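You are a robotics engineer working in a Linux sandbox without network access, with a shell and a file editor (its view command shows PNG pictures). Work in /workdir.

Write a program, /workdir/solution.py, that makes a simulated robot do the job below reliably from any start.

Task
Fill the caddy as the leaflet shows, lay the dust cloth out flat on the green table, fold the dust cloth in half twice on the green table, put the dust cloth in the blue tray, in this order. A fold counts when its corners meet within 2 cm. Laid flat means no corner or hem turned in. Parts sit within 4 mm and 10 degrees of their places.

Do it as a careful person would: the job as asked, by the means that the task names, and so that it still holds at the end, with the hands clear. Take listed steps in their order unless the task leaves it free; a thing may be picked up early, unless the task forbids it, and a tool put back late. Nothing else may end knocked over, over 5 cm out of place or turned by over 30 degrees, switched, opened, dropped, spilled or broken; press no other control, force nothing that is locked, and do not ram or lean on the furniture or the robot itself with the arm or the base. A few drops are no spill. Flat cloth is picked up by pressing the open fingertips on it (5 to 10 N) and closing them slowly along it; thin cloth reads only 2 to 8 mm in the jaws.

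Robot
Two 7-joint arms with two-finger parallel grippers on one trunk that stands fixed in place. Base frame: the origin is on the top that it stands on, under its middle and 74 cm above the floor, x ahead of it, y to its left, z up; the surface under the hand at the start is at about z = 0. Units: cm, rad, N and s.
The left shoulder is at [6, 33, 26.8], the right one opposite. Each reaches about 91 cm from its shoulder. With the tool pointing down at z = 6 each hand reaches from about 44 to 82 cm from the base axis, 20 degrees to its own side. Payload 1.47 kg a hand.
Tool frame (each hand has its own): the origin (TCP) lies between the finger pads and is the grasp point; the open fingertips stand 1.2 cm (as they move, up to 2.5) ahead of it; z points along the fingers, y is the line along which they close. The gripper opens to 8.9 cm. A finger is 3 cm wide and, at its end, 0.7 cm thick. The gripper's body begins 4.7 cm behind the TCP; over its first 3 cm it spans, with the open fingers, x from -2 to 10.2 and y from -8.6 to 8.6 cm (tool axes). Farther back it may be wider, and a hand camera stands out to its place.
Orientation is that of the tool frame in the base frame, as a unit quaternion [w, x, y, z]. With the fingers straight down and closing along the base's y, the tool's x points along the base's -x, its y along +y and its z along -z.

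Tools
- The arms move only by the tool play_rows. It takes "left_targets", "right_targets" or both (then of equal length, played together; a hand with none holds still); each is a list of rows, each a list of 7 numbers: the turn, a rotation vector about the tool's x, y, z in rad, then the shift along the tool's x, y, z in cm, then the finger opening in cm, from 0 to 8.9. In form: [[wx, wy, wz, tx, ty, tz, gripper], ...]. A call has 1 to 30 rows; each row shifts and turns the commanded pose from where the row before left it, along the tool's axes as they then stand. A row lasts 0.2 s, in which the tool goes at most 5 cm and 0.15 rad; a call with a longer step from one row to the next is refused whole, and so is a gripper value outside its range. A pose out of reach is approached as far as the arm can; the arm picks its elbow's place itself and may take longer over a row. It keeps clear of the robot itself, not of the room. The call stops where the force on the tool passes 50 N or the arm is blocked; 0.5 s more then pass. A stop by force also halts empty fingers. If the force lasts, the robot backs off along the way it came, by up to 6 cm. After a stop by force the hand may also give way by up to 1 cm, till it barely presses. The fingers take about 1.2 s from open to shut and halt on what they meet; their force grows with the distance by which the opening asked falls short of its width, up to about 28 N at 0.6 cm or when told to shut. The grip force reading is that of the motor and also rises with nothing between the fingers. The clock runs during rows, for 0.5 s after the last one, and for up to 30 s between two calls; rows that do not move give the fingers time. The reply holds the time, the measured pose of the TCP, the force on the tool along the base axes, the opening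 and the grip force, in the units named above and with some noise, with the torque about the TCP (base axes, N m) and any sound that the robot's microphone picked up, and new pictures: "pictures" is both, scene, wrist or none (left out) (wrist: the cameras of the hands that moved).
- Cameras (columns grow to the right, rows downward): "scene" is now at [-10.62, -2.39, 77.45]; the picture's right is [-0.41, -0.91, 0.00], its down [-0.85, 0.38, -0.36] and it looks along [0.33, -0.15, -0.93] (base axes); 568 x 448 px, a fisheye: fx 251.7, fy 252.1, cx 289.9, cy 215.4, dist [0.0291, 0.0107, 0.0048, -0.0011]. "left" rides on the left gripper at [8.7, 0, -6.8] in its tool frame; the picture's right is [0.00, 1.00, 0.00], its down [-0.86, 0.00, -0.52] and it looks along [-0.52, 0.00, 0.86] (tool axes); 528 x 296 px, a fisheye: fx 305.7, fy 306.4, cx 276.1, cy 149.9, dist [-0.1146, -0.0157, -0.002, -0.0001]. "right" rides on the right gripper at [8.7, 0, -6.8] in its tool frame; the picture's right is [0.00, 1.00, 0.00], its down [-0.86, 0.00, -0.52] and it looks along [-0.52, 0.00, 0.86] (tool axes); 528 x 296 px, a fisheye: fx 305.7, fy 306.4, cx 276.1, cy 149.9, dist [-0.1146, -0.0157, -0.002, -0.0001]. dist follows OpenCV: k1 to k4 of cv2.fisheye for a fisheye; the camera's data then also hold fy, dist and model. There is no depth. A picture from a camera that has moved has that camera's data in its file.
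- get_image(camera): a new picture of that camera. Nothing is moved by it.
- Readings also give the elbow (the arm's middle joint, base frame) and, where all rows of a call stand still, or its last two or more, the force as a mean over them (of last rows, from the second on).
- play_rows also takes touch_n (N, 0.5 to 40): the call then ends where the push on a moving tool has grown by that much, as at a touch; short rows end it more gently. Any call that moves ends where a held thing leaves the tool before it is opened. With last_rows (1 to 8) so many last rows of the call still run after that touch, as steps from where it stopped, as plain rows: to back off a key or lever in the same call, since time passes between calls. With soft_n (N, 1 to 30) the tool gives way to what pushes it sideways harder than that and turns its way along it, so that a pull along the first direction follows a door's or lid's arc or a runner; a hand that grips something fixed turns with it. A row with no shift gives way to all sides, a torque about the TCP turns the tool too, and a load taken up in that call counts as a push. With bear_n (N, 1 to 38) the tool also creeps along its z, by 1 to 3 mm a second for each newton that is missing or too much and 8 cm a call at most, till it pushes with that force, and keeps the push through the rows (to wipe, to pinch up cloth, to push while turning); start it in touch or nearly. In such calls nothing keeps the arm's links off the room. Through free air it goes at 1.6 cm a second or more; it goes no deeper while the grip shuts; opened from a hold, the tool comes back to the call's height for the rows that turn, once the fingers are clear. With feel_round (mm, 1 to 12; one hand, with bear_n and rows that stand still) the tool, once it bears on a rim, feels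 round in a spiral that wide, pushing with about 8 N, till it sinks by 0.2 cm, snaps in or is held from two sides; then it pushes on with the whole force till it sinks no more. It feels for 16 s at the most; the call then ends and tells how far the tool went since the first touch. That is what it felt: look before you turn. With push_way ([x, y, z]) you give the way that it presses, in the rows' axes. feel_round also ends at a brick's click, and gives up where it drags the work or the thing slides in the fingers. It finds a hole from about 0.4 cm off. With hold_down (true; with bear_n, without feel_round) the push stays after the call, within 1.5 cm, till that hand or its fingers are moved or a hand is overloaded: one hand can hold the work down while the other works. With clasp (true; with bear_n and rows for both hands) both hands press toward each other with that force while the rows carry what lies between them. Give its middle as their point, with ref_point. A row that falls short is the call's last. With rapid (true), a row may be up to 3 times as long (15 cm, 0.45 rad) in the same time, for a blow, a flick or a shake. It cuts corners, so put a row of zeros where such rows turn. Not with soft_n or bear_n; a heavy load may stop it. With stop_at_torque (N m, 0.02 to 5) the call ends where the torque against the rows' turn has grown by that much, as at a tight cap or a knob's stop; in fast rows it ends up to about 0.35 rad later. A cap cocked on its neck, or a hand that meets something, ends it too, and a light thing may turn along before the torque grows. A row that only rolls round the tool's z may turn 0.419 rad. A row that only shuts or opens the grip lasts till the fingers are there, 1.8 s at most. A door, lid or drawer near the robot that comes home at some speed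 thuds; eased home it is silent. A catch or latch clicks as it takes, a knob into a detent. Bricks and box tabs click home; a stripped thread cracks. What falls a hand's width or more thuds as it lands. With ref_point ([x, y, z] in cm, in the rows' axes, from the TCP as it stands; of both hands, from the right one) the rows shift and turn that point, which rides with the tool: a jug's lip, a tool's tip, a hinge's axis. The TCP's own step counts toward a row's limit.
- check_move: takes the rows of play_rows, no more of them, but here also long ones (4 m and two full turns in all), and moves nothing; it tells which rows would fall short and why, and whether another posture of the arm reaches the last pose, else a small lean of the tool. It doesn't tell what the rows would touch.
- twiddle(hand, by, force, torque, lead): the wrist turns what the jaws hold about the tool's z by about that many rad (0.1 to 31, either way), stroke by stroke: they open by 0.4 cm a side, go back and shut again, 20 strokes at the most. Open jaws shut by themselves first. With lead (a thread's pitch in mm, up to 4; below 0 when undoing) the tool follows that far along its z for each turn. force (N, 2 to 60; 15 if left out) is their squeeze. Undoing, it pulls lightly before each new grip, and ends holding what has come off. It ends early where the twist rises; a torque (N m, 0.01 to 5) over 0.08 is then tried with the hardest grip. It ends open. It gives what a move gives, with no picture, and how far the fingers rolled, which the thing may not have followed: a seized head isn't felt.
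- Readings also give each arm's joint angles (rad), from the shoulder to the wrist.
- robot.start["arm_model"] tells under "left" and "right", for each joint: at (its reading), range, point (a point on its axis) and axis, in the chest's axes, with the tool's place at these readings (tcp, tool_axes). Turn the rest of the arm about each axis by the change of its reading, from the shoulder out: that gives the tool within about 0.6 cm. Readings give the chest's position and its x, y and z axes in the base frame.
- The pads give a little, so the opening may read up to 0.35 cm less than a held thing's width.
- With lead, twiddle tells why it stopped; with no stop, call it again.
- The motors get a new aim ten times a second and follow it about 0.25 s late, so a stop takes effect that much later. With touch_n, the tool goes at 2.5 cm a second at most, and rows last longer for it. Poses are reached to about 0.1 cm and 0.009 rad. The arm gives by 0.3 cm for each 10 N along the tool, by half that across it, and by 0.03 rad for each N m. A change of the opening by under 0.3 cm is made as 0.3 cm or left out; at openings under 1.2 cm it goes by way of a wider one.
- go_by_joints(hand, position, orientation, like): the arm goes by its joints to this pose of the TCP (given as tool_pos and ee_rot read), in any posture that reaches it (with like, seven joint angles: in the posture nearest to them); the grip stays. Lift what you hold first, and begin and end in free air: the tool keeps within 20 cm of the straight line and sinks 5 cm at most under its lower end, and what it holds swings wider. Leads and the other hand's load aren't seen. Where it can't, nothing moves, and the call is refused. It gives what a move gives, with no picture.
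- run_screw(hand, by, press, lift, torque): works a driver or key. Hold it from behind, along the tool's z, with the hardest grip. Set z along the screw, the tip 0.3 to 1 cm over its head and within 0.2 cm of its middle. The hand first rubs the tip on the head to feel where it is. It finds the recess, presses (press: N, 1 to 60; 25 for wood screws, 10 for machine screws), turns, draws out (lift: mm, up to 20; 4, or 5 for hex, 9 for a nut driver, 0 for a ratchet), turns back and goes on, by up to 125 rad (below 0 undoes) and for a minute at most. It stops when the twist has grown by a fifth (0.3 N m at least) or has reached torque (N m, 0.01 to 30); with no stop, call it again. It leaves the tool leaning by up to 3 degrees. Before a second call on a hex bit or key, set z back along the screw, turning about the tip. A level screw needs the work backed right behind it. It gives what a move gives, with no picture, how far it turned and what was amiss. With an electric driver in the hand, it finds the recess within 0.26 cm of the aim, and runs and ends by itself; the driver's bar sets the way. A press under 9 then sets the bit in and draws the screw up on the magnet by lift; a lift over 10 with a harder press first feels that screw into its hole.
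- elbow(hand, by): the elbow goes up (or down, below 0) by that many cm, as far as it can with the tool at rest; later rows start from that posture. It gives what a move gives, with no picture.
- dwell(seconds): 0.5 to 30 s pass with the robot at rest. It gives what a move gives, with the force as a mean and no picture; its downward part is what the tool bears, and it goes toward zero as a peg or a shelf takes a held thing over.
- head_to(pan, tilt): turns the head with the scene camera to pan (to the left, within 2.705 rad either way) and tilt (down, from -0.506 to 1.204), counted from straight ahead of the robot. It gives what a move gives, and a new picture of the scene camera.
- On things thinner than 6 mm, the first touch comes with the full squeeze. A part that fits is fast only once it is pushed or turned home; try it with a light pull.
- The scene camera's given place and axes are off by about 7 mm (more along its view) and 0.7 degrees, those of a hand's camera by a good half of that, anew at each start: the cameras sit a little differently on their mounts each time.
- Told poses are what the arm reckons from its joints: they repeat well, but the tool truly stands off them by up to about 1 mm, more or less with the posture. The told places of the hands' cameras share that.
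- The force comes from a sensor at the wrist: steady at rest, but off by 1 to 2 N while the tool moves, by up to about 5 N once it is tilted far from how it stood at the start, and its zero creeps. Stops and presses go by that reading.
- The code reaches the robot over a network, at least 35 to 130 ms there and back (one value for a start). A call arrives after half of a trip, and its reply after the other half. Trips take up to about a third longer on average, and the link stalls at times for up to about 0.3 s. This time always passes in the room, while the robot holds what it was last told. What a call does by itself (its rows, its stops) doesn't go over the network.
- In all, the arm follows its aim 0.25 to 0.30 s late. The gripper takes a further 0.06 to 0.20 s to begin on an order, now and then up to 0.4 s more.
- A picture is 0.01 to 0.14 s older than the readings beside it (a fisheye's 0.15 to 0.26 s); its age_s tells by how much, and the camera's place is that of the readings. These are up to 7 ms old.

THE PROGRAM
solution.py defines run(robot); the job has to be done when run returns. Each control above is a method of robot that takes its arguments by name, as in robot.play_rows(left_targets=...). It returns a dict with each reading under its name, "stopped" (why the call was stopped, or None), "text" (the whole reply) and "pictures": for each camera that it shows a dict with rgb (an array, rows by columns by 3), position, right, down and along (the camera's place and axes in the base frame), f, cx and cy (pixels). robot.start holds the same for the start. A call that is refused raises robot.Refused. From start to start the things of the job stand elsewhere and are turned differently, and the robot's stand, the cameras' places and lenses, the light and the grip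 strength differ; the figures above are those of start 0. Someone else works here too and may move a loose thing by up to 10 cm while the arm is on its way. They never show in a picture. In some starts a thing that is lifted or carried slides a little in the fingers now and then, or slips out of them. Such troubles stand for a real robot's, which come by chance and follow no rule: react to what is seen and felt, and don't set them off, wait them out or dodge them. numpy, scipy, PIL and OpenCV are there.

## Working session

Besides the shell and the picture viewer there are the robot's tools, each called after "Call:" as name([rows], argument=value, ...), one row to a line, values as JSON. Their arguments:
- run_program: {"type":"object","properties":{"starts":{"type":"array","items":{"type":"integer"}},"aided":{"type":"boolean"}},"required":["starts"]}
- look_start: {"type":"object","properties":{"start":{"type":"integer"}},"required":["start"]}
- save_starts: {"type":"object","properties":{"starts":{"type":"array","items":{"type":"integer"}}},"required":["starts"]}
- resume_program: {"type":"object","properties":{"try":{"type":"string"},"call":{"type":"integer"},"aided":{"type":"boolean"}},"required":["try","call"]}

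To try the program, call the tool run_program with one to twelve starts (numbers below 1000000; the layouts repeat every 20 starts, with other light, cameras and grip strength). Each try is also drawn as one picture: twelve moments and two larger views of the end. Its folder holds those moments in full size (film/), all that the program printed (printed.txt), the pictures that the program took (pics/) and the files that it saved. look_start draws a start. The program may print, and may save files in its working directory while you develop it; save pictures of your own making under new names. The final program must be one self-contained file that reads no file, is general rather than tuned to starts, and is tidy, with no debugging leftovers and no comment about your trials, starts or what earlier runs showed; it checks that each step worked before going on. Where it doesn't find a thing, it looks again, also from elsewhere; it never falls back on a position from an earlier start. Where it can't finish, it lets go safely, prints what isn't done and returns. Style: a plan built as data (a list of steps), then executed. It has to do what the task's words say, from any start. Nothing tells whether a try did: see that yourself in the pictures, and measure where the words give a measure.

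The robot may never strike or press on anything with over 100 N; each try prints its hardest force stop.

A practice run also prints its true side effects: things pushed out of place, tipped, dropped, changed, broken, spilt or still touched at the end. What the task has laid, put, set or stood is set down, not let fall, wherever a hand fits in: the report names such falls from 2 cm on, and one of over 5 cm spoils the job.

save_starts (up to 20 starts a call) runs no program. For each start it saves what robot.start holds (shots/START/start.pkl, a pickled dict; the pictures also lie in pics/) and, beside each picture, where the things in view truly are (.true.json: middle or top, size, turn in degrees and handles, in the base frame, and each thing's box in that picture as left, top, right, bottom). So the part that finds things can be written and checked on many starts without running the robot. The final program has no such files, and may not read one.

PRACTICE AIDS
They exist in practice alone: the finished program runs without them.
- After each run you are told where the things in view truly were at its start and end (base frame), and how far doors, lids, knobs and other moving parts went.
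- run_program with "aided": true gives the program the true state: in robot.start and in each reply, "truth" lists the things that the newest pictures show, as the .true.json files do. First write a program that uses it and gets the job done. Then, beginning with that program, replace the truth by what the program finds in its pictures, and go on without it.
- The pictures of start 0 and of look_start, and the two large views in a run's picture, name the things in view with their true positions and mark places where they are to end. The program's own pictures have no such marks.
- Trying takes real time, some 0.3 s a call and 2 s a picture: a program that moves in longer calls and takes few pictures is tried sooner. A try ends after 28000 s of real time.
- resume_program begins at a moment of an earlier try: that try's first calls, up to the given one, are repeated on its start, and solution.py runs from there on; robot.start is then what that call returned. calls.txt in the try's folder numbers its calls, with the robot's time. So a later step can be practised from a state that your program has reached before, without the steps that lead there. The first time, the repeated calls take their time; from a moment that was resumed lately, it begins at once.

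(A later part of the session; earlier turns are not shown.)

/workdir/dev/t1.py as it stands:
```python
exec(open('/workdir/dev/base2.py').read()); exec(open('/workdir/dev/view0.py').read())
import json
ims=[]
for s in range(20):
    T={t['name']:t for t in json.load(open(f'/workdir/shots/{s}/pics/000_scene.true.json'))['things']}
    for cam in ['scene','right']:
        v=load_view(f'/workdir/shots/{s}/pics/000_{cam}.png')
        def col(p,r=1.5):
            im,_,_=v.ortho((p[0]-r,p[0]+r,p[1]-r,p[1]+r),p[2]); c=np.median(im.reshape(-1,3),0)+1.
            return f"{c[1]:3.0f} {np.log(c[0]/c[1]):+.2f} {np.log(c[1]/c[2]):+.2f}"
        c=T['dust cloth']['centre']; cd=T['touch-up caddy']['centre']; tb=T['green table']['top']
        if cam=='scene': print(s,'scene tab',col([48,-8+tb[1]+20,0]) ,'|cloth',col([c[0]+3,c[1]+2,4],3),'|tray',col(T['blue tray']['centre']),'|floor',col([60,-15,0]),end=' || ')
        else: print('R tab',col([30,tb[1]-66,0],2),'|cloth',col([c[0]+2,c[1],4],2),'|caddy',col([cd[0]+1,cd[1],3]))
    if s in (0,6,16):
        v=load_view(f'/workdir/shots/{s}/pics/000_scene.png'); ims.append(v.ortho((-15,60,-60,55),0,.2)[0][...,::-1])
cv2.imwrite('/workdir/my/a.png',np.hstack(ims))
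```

```bash
cd /workdir && wc -l src/*.py && cat my/t1.py && cat dev/tail_full.py && cat dev/build.sh
```

```text
  323 src/a_base.py
  180 src/b_parts.py
  124 src/c_arms.py
  323 src/d_caddy.py
  133 src/e_tray.py
  285 src/f_cloth.py
  191 src/g_spread.py
  112 src/h_fold.py
   53 src/i_plan.py
 1724 total
def run(robot):
    global SPY
    SPY = robot = Spy(robot); arms = Arms(robot); caddy = Caddy(arms)
    caddy.calibrate()
    rng = np.random.default_rng(int(caddy.where[3] * 100) % 1000)
    first = [View.__new__(View)]
    views = caddy.survey(list(PARTS))
    staged = {}
    for name in ['yellow pot', 'blue pot', 'green pot', 'brush']:
        try:
            held = caddy.pick(name); arms.rise(RIGHT, 20)
            t0 = rng.uniform(-120, 120)
            spots = [held[:2] + d for d in [(0, 0)]] if name != 'brush' else bare_spots(views[1])
            st = caddy.roomiest(name, [easy_pose(RIGHT, s, 5.6, 62, t0 + t) for s in spots for t in range(-60, 61, 20)], 6)
            arms.go({RIGHT: at_height(st, 20)}, {RIGHT: st}, step=3); arms.fingers({RIGHT: 8.9}, rest=4); arms.rise(RIGHT, 20)
            staged[name] = st[3]
        except Trouble as e: res(name, e); arms.fingers({RIGHT: 8.9}); arms.rise(RIGHT, 20)
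    arms.fingers({RIGHT: 0}); arms.rise(RIGHT, 40)
    out = []
    def shot(tag):
        p = robot.get_image(camera=RIGHT)['pictures'][RIGHT]; out.append((tag, dict(p), robot.truth))
    for l in LOOKOUTS:
        arms.go({RIGHT: l}, rest=1); shot('lookout')
    T = {t['name']: t for _, _, tr in out for t in tr}
    for name, tn in (('yellow pot', 'yellow paint sample'), ('blue pot', 'blue paint sample'), ('green pot', 'green paint sample'), ('brush', 'round sash brush')):
        if tn not in T: continue
        res(name, staged.get(name), T[tn])
        c = T[tn]['centre']; turn = np.clip(nearest(staged.get(name, 0) - azimuth(RIGHT, c), 0), -150, 150)
        try:
            arms.go({RIGHT: easy_pose(RIGHT, c, 17, 0, turn)}, opening={RIGHT: 6.5}, rest=1); shot(name)
        except Trouble as e: res(e)
    pickle.dump((out, staged, arms.mount, caddy.where, caddy.leaflet, caddy.parts, views[1].__dict__), open('lying.pkl', 'wb'))
SPY = None
def note(*a): res('n%d t%d' % (SPY.n, SPY.t), *a)
def cloth_truth():
    c = [t for t in SPY.truth if t['name'] == 'dust cloth']
    if not c or 'own_corners' not in c[0]: return ''
    C = np.array(c[0]['own_corners']); return 'true sides %s open %s top %s' % (sides(C).tolist(), c[0]['lies_open'], c[0]['top_z'])
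def after(owner, name, tell):
    f = getattr(owner, name)
    def wrapped(*a, **k):
        r = f(*a, **k); note(name, tell(r, *a)); return r
    setattr(owner, name, wrapped)
after(Spreader, 'stretch', lambda r, s, *a: '%s %.1f w %s' % (r, s.span or 0, [s.arms.width(h) for h in SIDE]))
after(Spreader, 'catch_lowest', lambda r, s, h, *a: '%s w %s' % (OTHER[h], s.arms.width(OTHER[h])))
def true_lowest():
    c = [t for t in SPY.truth if t['name'] == 'dust cloth']
    return sorted(c[0]['own_corners'], key=lambda q: q[2])[:2] if c and 'own_corners' in c[0] else ''
after(Spreader, 'find_lowest', lambda r, s, *a: '%s true %s' % (None if r is None else r.round(1), true_lowest()))
after(Cloth, 'pinch_tip', lambda r, s, h, *a: '%s %s w %s' % (h, r, s.arms.width(h)))
_cov = is_covered
def is_covered(*a):
    r = _cov(*a); note('covered', r); return r
after(Sheet, 'measures', lambda r, s, *a: '%s mid %s way %.1f %.1f x %.1f flaw %.1f %s' % (r, s.middle.round(1), s.way, s.depth, s.width, s.flaw, cloth_truth()))
after(Folder, 'grip_at_edge', lambda r, s, *a: [s.arms.width(h) for h in SIDE])
after(Folder, 'free_end', lambda r, s, *a: '%s %.1f' % (r[0].round(1), r[1]))
after(Tray, 'find_edges', lambda r, s: '%.1f %.1f home %s' % (s.far_edge, s.left_edge, s.home[[0, 1, 3]].round(1)))
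real_plan, real_run = plan, run
def dump(objs, name):
    arms, caddy, tray, cloth = objs
    state = [{k: v for k, v in o.__dict__.items() if k not in ('robot', 'reading', 'arms', 'caddy', 'tray', 'view')} for o in objs]
    pickle.dump((name, state), open('state_%d.pkl' % SPY.n, 'wb'))
RESUME, FRESH_STARTS, STOP_AFTER, NO_CADDY = None, 1, None, False
def plan(*objs):
    steps = real_plan(*objs); out = []; skip = [None]
    if RESUME:
        skip[0], state = pickle.load(open(RESUME, 'rb'))
        for o, d in zip(objs, state): o.__dict__.update(d)
        if 'left_tool_pos' not in objs[0].reading: objs[0].reading = SPY.dwell(seconds=0.5)
    for name, action, back in steps:
        def step(name=name, action=action):
            if skip[0] and name != skip[0]: return
            skip[0] = None
            if NO_CADDY and 'in the caddy' in name: return
            dump(objs, name); note('>>', name)
            try: action()
            except Exception as e:
                note('!!', repr(e)[:200], '@', '>'.join(f.name for f in traceback.extract_tb(e.__traceback__)[1:] if f.name not in ('wrapped', '<lambda>'))); raise
            if name == STOP_AFTER: raise SystemExit
        out.append((name, step, back))
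    return out
def run(robot):
    global SPY, print
    SPY = Spy(robot); said = []; real_print = print; print = lambda *a, **k: real_print(*a, **k) if k else said.append(' '.join(map(str, a)))
    try: real_run(SPY)
    except SystemExit: said.append('stopped early')
    finally: real_print(len(said) - 1, 'troubles;', said[-1][:100] if said else '')
#!/bin/bash
cd /workdir; cat src/*.py > solution.py
if [ -n "$1" ]; then cat dev/spy.py "$1" >> solution.py; fi
python3 -m py_compile solution.py && wc -l solution.py
```

```bash
cd /workdir && cat src/a_base.py src/b_parts.py
```

```text
"""Fill the caddy, then spread the dust cloth, fold it twice and put it in the tray.

Lengths are in cm and angles in degrees.  A pose is (x, y, z, yaw, lean_x, lean_y); for a
hand, the lean is how far its fingers point away from straight down, and toward where.
"""
import math

import cv2
import numpy as np
from scipy.ndimage import gaussian_filter1d
from scipy.optimize import least_squares
from scipy.spatial.transform import Rotation

LEFT, RIGHT = 'left', 'right'
OTHER, SIDE = {LEFT: RIGHT, RIGHT: LEFT}, {LEFT: 1, RIGHT: -1}
SHOULDER = {LEFT: np.array([6.0, 33.0]), RIGHT: np.array([6.0, -33.0])}
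UP = np.array([0.0, 0.0, 1.0])
FINGERS_DOWN = np.diag([-1.0, 1.0, -1.0])
WIDE_OPEN = 8.9


class Trouble(Exception):
    """A step did not come off."""


# ---------------------------------------------------------------- geometry

def norm(v):
    return np.linalg.norm(v, axis=-1)


def unit(angle):
    return np.array([math.cos(math.radians(angle)), math.sin(math.radians(angle))])


def heading(v):
    return math.degrees(math.atan2(v[1], v[0]))


def cross(a, b):
    return a[..., 0] * b[..., 1] - a[..., 1] * b[..., 0]


def nearest(angle, reference, period=360):
    """The equivalent of an angle that lies nearest to a reference."""
    return reference + (angle - reference + period / 2) % period - period / 2


def rotation(vector):
    return cv2.Rodrigues(np.radians(np.asarray(vector, float)))[0]


def pose(xy, z=0.0, yaw=0.0, lean=(0.0, 0.0)):
    return np.array([xy[0], xy[1], z, yaw, lean[0], lean[1]], float)


def frame(p):
    return rotation([p[5], -p[4], 0]) @ rotation([0, 0, p[3]])


def tool_axes(p):
    return frame(p) @ FINGERS_DOWN


def pose_of(place, axes, yaw_near):
    """The pose with this place and frame."""
    up = axes[:, 2]
    lean = -up[:2] / (norm(up[:2]) + 1e-12) * math.degrees(math.acos(np.clip(up[2], -1, 1)))
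    ahead = rotation([lean[1], -lean[0], 0]).T @ axes[:, 0]
    return pose(place, place[2], nearest(heading(ahead), yaw_near), lean)


def carried(thing, before, after):
    """Where a thing goes that rides with something which goes from one pose to another."""
    return pose_of(to_base(after, to_local(before, thing[:3])), frame(after) @ frame(before).T @ frame(thing),
                   thing[3] + after[3] - before[3])


def to_base(p, points):
    return np.asarray(points, float) @ frame(p).T + p[:3]


def to_local(p, points):
    return (np.asarray(points, float) - p[:3]) @ frame(p)


def meeting_point(rays):
    """The point nearest to some rays, each a start and a direction, and by how much it misses them."""
    across = [np.eye(3) - np.outer(way, way) / (way @ way) for _, way in rays]
    point = np.linalg.solve(sum(across), sum(a @ start for a, (start, _) in zip(across, rays)))
    return point, max(norm(a @ (point - start)) for a, (start, _) in zip(across, rays))


def at_height(p, z):
    return np.array([p[0], p[1], z, *p[3:]])


def shifted(p, xy=(0.0, 0.0), z=0.0):
    return p + [xy[0], xy[1], z, 0, 0, 0]


def azimuth(hand, xy):
    return heading(np.asarray(xy[:2]) - SHOULDER[hand])


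def easy_pose(hand, xy, z, pitch=0.0, turn=0.0):
    """Hand pose with the wrist turned from its middle and the fingers pitched to the camera's side."""
    way = azimuth(hand, xy) + turn
    return pose(xy, z, way + 180, unit(way) * pitch)


def fingertips(xy, z, yaw, lean=(0, 0), opening=0.0, finger=0):
    """The hand pose that puts the fingertips, or with finger +1 or -1 one of them, at a place."""
    p = pose(xy, z, yaw, lean)
    reach = np.interp(opening, (2.8, 4.4, 5.9, 7.3, 8.9), (2.6, 2.45, 2.2, 1.85, 1.2))
    return np.concatenate([to_base(p, (0, -finger * opening / 2, reach)), p[3:]])


def upright(hand, xy, z, yaw):
    """Fingertips at a place, with no more lean than keeps the wrist away from the arm's own foot."""
    slope = np.clip((23.5 - norm(np.asarray(xy[:2]) - SHOULDER[hand])) / 29.6, 0, 0.5)
    return fingertips(xy, z, yaw, -unit(azimuth(hand, xy)) * math.degrees(math.asin(slope)))


def side_by_side(xy, z, way, span, pitch=0.0, opening=0.0):
    """Both hands abreast, closing along a heading and pitched back against it, placed by their lower fingertips."""
    return {hand: fingertips(np.asarray(xy[:2]) + unit(way + 90) * side * span / 2, z, way + 270, -unit(way) * pitch,
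                             opening, np.sign(pitch)) for hand, side in SIDE.items()}


# ---------------------------------------------------------------- pictures

class Grid:
    """Cells over a part of the table; rows run along x and columns along y."""

    def __init__(self, x_from, x_to, y_from, y_to, cell):
        self.cell = cell
        self.origin = np.array([x_from, y_from], float)
        self.xy = np.stack(np.meshgrid(np.arange(x_from, x_to, cell), np.arange(y_from, y_to, cell),
                                       indexing='ij'), -1)
        self.possible = np.ones(self.xy.shape[:2], bool)

    @classmethod
    def around(cls, xy, radius, cell):
        return cls(xy[0] - radius, xy[0] + radius + cell / 2, xy[1] - radius, xy[1] + radius + cell / 2, cell)

    def points(self, z):
        return np.dstack([self.xy, np.full(self.xy.shape[:2], float(z))])


class View:
    """A fisheye picture with the place it was taken from."""

    def __init__(self, picture, mount):
        self.rgb = picture['rgb'].astype(np.float32)
        self.focus = np.array([picture['f'], picture['fy']])
        self.middle = np.array([picture['cx'], picture['cy']])
        self.distortion = np.array(picture['dist'])
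        self.told_place = np.array(picture['position'], float)
        self.told_axes = np.array([picture['right'], picture['down'], picture['along']], float).T
        self.remount(mount)

    def remount(self, mount):
        """Correct the told place by a shift and a turn of the camera on its mount."""
        self.place = self.told_place + self.told_axes @ mount[:3]
        self.axes = self.told_axes @ rotation(mount[3:])

    def project(self, points):
        q = (np.asarray(points, float) - self.place) @ self.axes
        off_axis = norm(q[..., :2]) + 1e-9
        angle = np.arctan2(off_axis, q[..., 2])
        bent = angle * (1 + sum(k * angle ** (2 * i + 2) for i, k in enumerate(self.distortion)))
        pixels = q[..., :2] * (bent / off_axis)[..., None] * self.focus + self.middle
        pixels[angle > 1.05] = -99
        return pixels.astype(np.float32)

    def colours(self, points):
        """The colours seen at a table of points; NaN where they are out of the picture."""
        return cv2.remap(self.rgb, self.project(points), None, cv2.INTER_LINEAR, borderValue=(np.nan,) * 3)


def warmth(rgb):
    return rgb[..., 0] - rgb[..., 2]


def blueness(rgb):
    return rgb[..., 2] - rgb[..., 0]


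def whiteness(rgb):
    return np.minimum(rgb[..., 0], rgb[..., 2])


def redness(rgb):
    return 100 * np.log((rgb[..., 0] + 12) / (rgb[..., 1] + 12))


def deep_redness(rgb):
    return redness(rgb) - 0.5 * rgb[..., 1]


def lightness(rgb):
    return rgb[..., 0]


def match(image, grid, paint, radius, yaws=(0,)):
    """Best likeness of an image to a pattern paint(u, v) at each cell, and the yaw that gives it."""
    xy = Grid.around((0, 0), round(radius / grid.cell) * grid.cell, grid.cell).xy
    seen = (~np.isnan(image)).astype(np.float32)
    image = np.nan_to_num(image - np.nansum(image) / max(seen.sum(), 1)).astype(np.float32)
    best, best_yaw = np.zeros(image.shape), np.zeros(image.shape)

    def total(values, kernel):
        return cv2.filter2D(values, -1, kernel.astype(np.float32), borderType=cv2.BORDER_CONSTANT)

    for yaw in yaws:
        pattern = paint(xy @ unit(yaw), xy @ unit(yaw + 90))
        used = ~np.isnan(pattern)
        pattern, used = np.nan_to_num(pattern), used / used.sum()
        share = total(seen, used) + 1e-6
        mean, pattern_mean = total(image, used) / share, total(seen, used * pattern) / share
        spread = total(image ** 2, used) / share - mean ** 2
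        pattern_spread = total(seen, used * pattern ** 2) / share - pattern_mean ** 2
        likeness = (total(image, used * pattern) / share - mean * pattern_mean) / np.sqrt(
            (np.maximum(spread, 0) + 40) * (np.maximum(pattern_spread, 0) + 1e-3))
        likeness *= np.clip(share / 0.75, 0, 1) * grid.possible
        best_yaw[likeness > best] = yaw
        best = np.maximum(best, likeness)
    return best, best_yaw


def peak(values):
    return np.unravel_index(np.argmax(values), values.shape)


# ---------------------------------------------------------------- fitting shapes to edges
# A shape is a function of the camera's place in the thing's own frame.  It gives the thing's
# visible edges, each as points, tangents, and the way in which a colour channel rises there.

def circle_edge(middle, radius, rising, count=32, facing=None, arc=72):
    """A level circle; the channel rises outward (+1) or inward (-1).  With facing, only that side."""
    angles = np.arange(count) * 2 * np.pi / count
    out = np.stack([np.cos(angles), np.sin(angles), 0 * angles], 1)
    if facing is not None:
        out = out[out[:, :2] @ facing[:2] > math.cos(math.radians(arc)) * norm(facing[:2])]
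    return middle + out * radius, np.cross(UP, out), out * rising


def line_edge(start, end, rising, count=16):
    points = np.linspace(start, end, count)
    tangent = (points[-1] - points[0]) / norm(points[-1] - points[0])
    return points, np.tile(tangent, (count, 1)), np.tile(rising, (count, 1))


def box_edges(camera, half, top):
    """The outline of a box on the table, with the channel rising inward."""
    edges = []
    for angle in (0, 90, 180, 270):
        out, along = np.append(unit(angle), 0), np.append(unit(angle + 90), 0)
        middle, reach = out * (np.abs(out[:2]) @ half), np.abs(along[:2]) @ half - 0.8
        if (camera - middle) @ out < 0:
            middle = middle + UP * top
        edges.append(line_edge(middle - along * reach, middle + along * reach, -out))
    return edges


def snap_edges(view, shape, channel, where, reach):
    """Pair the edge points of a shape with the rays on which the picture has those edges."""
    points, tangents, ways = map(np.vstack, zip(*shape(to_local(where, view.place))))
    step, rim = 0.03, 10
    offsets = np.arange(-reach - rim * step, reach + rim * step, step)
    probes = to_base(where, points[:, None] + ways[:, None] * offsets[:, None])
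    slope = gaussian_filter1d(channel(view.colours(probes)), 2.5, axis=1, order=1)[:, rim:-rim]
    in_view = ~np.isnan(slope).any(1)
    slope = np.nan_to_num(slope)
    steepest = slope.argmax(1)
    good = in_view & (steepest > 0) & (steepest < slope.shape[1] - 1) & (slope.max(1) > 1.2)
    steepest = steepest[good]
    before, top, after = (slope[good, steepest + i] for i in (-1, 0, 1))
    found = offsets[rim + steepest] + step * (before - after) / (2 * (before - 2 * top + after) - 1e-9)
    rays = (to_base(where, points[good] + ways[good] * found[:, None]) - view.place) @ view.axes
    return points[good], tangents[good], rays, len(points)


def edge_misses(view, pairs, where):
    """By how many pixels each edge point misses its ray."""
    points, tangents, rays, _ = pairs
    across = np.cross(rays @ view.axes.T, tangents @ frame(where).T)
    sight = to_base(where, points) - view.place
    return view.focus[0] * (across * sight).sum(1) / (norm(across) * norm(sight))


def fit_shape(views, shape, channel, guess, slack, reaches=(0.9, 0.5, 0.3), mount=None):
    """Fit a thing's pose, within a slack for each number, and the camera's mount if one is given.

    Returns the pose, the share of the edges that each view bears out, and the mount.
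    """
    slack = np.concatenate([slack, np.full(6, 0.0 if mount is None else 0.3)])
    start = np.concatenate([guess, np.zeros(6) if mount is None else mount])
    free = np.flatnonzero(slack)

    def apply(change):
        values = start.copy()
        values[free] += change
        if mount is not None:
            for view in views:
                view.remount(values[6:])
        return values

    def misses(change):
        where = apply(change)[:6]
        pixels = np.concatenate([edge_misses(v, p, where) for v, p in zip(views, pairs)]) / (2 * reach)
        return np.concatenate([np.sign(pixels) * np.sqrt(np.log1p(pixels ** 2)), 0.6 * change / slack[free]])

    change = np.zeros(len(free))
    for reach in reaches:
        where = apply(change)[:6]
        pairs = [snap_edges(view, shape, channel, where, reach) for view in views]
        change = least_squares(misses, change, max_nfev=25).x
    values = apply(change)
    shares = [np.sum(np.abs(edge_misses(v, p, values[:6])) < 1.5) / p[3] for v, p in zip(views, pairs)]
    return values[:6], shares, values[6:]


# ---------------------------------------------------------------- the caddy and its parts

CADDY_HALF, CADDY_TOP = np.array([10.02, 6.24]), 2.5
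WELLS = {'yellow pot': (6.21, 2.78), 'blue pot': (0.0, 2.78), 'green pot': (-6.21, 2.78)}
BRUSH_HOLE, PEG = (6.22, -3.32), (-5.48, -3.35)
WELL_RADIUS, HOLE_RADIUS, PEG_RADIUS, PEG_TOP = 2.32, 0.81, 1.1, 5.4
POT_HEIGHT, LID_RADIUS, DOT_RADIUS = 6.0, 2.27, 1.38
TAPE_HEIGHT, TAPE_RADIUS, CORE_RADIUS = 2.4, 2.55, 1.43
BRUSH_FOOT, BRUSH_LENGTH, BRUSH_RADIUS = 0.6, 12.5, 0.9
HANDLE_LENGTH, HANDLE_RADIUS, FERRULE_RADIUS = 7.43, 0.66, 0.8
BRUSH_BANDS = [(0.0, 7.2, (0.47, -0.52, -0.43)), (9.6, BRUSH_LENGTH, (0.5, 0.22, 0.12))]
PAINTS = {'yellow pot': (0.7, 0.24, -0.52), 'blue pot': (-0.33, -0.18, 0.25), 'green pot': (0.29, 0.29, 0.33)}
LEAFLET_HALF, LEAFLET_HEIGHT, LEAFLET_SLOPE, LEAFLET_DEPTH = 21.0, 26.5, 0.45, 19.3
FLAT_ON_TABLE = (5, 5, 0, 0, 0, 0)


def caddy_shape(camera):
    edges = [circle_edge((*well, CADDY_TOP), WELL_RADIUS, +1) for well in WELLS.values()]
    edges.append(circle_edge((*BRUSH_HOLE, CADDY_TOP), HOLE_RADIUS, +1, 16))
    return edges + box_edges(camera, CADDY_HALF, CADDY_TOP)


def pot_shape(camera):
    lid = UP * POT_HEIGHT
    return [circle_edge(lid, DOT_RADIUS, +1), circle_edge(lid, LID_RADIUS, -1, facing=-camera)]


def tape_shape(camera):
    top = UP * TAPE_HEIGHT
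    return [circle_edge(top, CORE_RADIUS, +1), circle_edge(top, TAPE_RADIUS, -1)]


def brush_shape(camera):
    side = np.append(unit(heading(camera) + 90), 0)
    edges = [line_edge(way * HANDLE_RADIUS + UP * 2.8, way * HANDLE_RADIUS + UP * 6.0, -way, 6) for way in (side, -side)]
    points, tangents, _ = circle_edge(UP * HANDLE_LENGTH, FERRULE_RADIUS, +1, 60, facing=camera, arc=40)
    return edges + [(points, tangents, np.tile(-UP, (len(points), 1)))]


def held_brush_shape(camera):
    points, tangents, _ = circle_edge((0, 0, 0), HANDLE_RADIUS, +1, 36, facing=camera, arc=50)
    return brush_shape(camera) + [(points, tangents, np.tile(UP, (len(points), 1)))]


def caddy_pattern(u, v):
    outside = np.maximum(np.abs(u) - CADDY_HALF[0], np.abs(v) - CADDY_HALF[1])
    pattern = np.where(outside < 0, 1.0, np.where(outside < 2, 0.0, np.nan))
    for well in WELLS.values():
        pattern[np.hypot(u - well[0], v - well[1]) < WELL_RADIUS] = 0.35
    pattern[np.hypot(u - BRUSH_HOLE[0], v - BRUSH_HOLE[1]) < HOLE_RADIUS] = 0.1
    return pattern


def ring_pattern(inner, outer, middle):
    def pattern(u, v):
        r = np.hypot(u, v)
        return np.select([r < inner, r < outer, r < outer + 0.9], [middle, 1.0, 0.15], np.nan)
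    return pattern


def leaflet_pattern(u, v):
    """The foot of the leaflet's face lies along u, and the face leans back toward +v."""
    outside = np.maximum(np.abs(u) - LEAFLET_HALF, -v)
    return np.where((outside < 2.5) & (v < 2.5), (outside < 0) * 1.0, np.nan)


def best_place(views, grid, z, channel, pattern, radius, yaws=(0,)):
    """The pose at which one of the views looks most like a pattern at a height, and how much."""
    found = []
    for view in views:
        likeness, yaw = match(channel(view.colours(grid.points(z))), grid, pattern, radius, yaws)
        cell = peak(likeness)
        found.append((likeness[cell], pose(grid.xy[cell], 0, yaw[cell])))
    return max(found, key=lambda f: f[0])


def find_leaflet(views):
    """Pose of the middle of the leaflet's front foot, or None."""
    def paper(rgb):
        return np.clip(redness(rgb), -40, 0) + np.minimum(whiteness(rgb), 150) / 4
    likeness, where = best_place(views, Grid(2, 40, -112, -25, 0.5), 0, paper, leaflet_pattern, 24, range(60, 121, 3))
    return where if likeness > 0.55 else None


def find_caddy(views, grid, yaws=range(0, 360, 6)):
    likeness, where = best_place(views, grid, CADDY_TOP, warmth, caddy_pattern, 14.5, yaws)
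    return where if likeness > 0.6 else None


def lid_name(view, where):
    """Which pot it is, by the colour of its dot against its white lid."""
    dot, ring = (np.nanmedian(view.colours(to_base(where, circle_edge(UP * POT_HEIGHT, r, 1)[0])[None])[0], 0)
                 for r in (0.7, 1.8))
    red, _, blue = np.log((dot + 5) / (ring + 5))
    return 'yellow pot' if red - blue > 0.3 else 'blue pot' if blue - red > 0.35 else 'green pot'


def find_pot(views, grid, name, foot=0.0):
    found = []
    for view in views:
        likeness, _ = match(whiteness(view.colours(grid.points(foot + POT_HEIGHT))), grid,
                            ring_pattern(DOT_RADIUS, LID_RADIUS, 0.25), 3.3)
        while likeness.max() > 0.55:
            rough = pose(grid.xy[peak(likeness)], foot)
            likeness[norm(grid.xy - rough[:2]) < 3.5] = 0
            where, (share,), _ = fit_shape([view], pot_shape, whiteness, rough, FLAT_ON_TABLE, (0.5, 0.3))
            if share > 0.6 and lid_name(view, where) == name:
                found.append((share, where))
    return max(found, key=lambda f: f[0])[1] if found else None


def find_tape(views, grid, foot=0.0):
    found = []
    for view in views:
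        likeness, rough = best_place([view], grid, foot + TAPE_HEIGHT, blueness,
                                     ring_pattern(CORE_RADIUS, TAPE_RADIUS, 0.0), 3.6)
        if likeness > 0.55:
            where, (share,), _ = fit_shape([view], tape_shape, blueness, at_height(rough, foot), FLAT_ON_TABLE, (0.5, 0.3))
            found.append((share, where))
    share, where = max(found, key=lambda f: f[0], default=(0, None))
    return where if share > 0.6 else None


def find_brush(views, grid, foot=BRUSH_FOOT):
    """The brush stands where a plumb line runs through red from end to end of its handle."""
    def red_along(view, heights):
        colours = [redness(view.colours(grid.points(foot + z))) for z in heights]
        return np.mean(np.clip((np.nan_to_num(colours) - 35) / 25, 0, 1), 0)

    score = sum(red_along(view, np.linspace(2.2, 6.2, 9)) - 0.5 * red_along(view, (-0.3, 7.6, 8.3)) for view in views)
    score *= grid.possible
    if score.max() < 0.5:
        return None
    rough = pose(grid.xy[peak(score)], foot)
    where, shares, _ = fit_shape(views, brush_shape, deep_redness, rough, FLAT_ON_TABLE, (0.6, 0.4, 0.3))
    fallen = find_fallen(views, Grid.around(where, 9, 0.3), BRUSH_BANDS, BRUSH_LENGTH, BRUSH_RADIUS)
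    return where if max(shares) > 0.55 and fallen is None else None


def against_table(view, points):
    """The logarithm of the colours at a table of points, less that of the table's own colour."""
    rgb = view.colours(Grid(16, 46, -88, -20, 0.5).points(0))
    green = rgb[(redness(rgb) < -5) & (np.abs(blueness(rgb)) < 0.25 * rgb[..., 1])]
    return np.log((view.colours(points) + 6) / (np.median(green, 0) + 6 if len(green) else np.nan))


def find_fallen(views, grid, bands, length, radius):
    """The pose of a round part that lies on its side, or None.

    Each band is where a colour begins and ends along the part, and that colour against the table's.
    """
    xy = Grid.around((0, 0), round(7 / grid.cell) * grid.cell, grid.cell).xy
    yaws = np.arange(0, 360, 8)
    scores = np.zeros((len(yaws), *grid.possible.shape))
    for view in views:
        colours, score = against_table(view, grid.points(2 * radius - 0.3)), np.ones_like(scores)
        for start, end, colour in bands:
            brighter = (colours - colour).mean(-1)
            off_tint = norm(colours - colour - brighter[..., None]) / (0.08 + 0.5 * np.std(colour))
            alike = np.nan_to_num(np.exp(-off_tint ** 2 - (brighter / 0.25) ** 2))
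            for i, yaw in enumerate(yaws):
                along, across = xy @ unit(yaw) + length / 2, np.abs(xy @ unit(yaw + 90)) / radius
                band, beside = ((along > start) & (along < end) & wide for wide in (across < 0.55, np.abs(across - 1.8) < 0.3))
                score[i] *= np.maximum(cv2.filter2D(alike, -1, band / band.sum() - beside / beside.sum()), 0)
        scores += np.sqrt(score) * grid.possible
    turn, *cell = peak(scores)
    if scores.max() < 0.3 + 0.13 * len(views):
        return None
    middle = pose(grid.xy[tuple(cell)], radius, yaws[turn], unit(yaws[turn]) * -88)
    return np.concatenate([to_base(middle, UP * -length / 2), middle[3:]])


def bare_spots(view):
    """The most open places on the table."""
    grid = Grid(16, 52, -92, -12, 0.5)
    colours = cv2.medianBlur(np.nan_to_num(against_table(view, grid.points(0)), nan=9), 5)
    bare = np.pad((colours.std(-1) < 0.05) & (np.abs(colours.mean(-1)) < 0.5), 1)
    clearance = cv2.distanceTransform(bare.astype(np.uint8), cv2.DIST_L2, 3)[1:-1:4, 1:-1:4]
    return grid.xy[::4, ::4][clearance >= 0.7 * clearance.max()]
```

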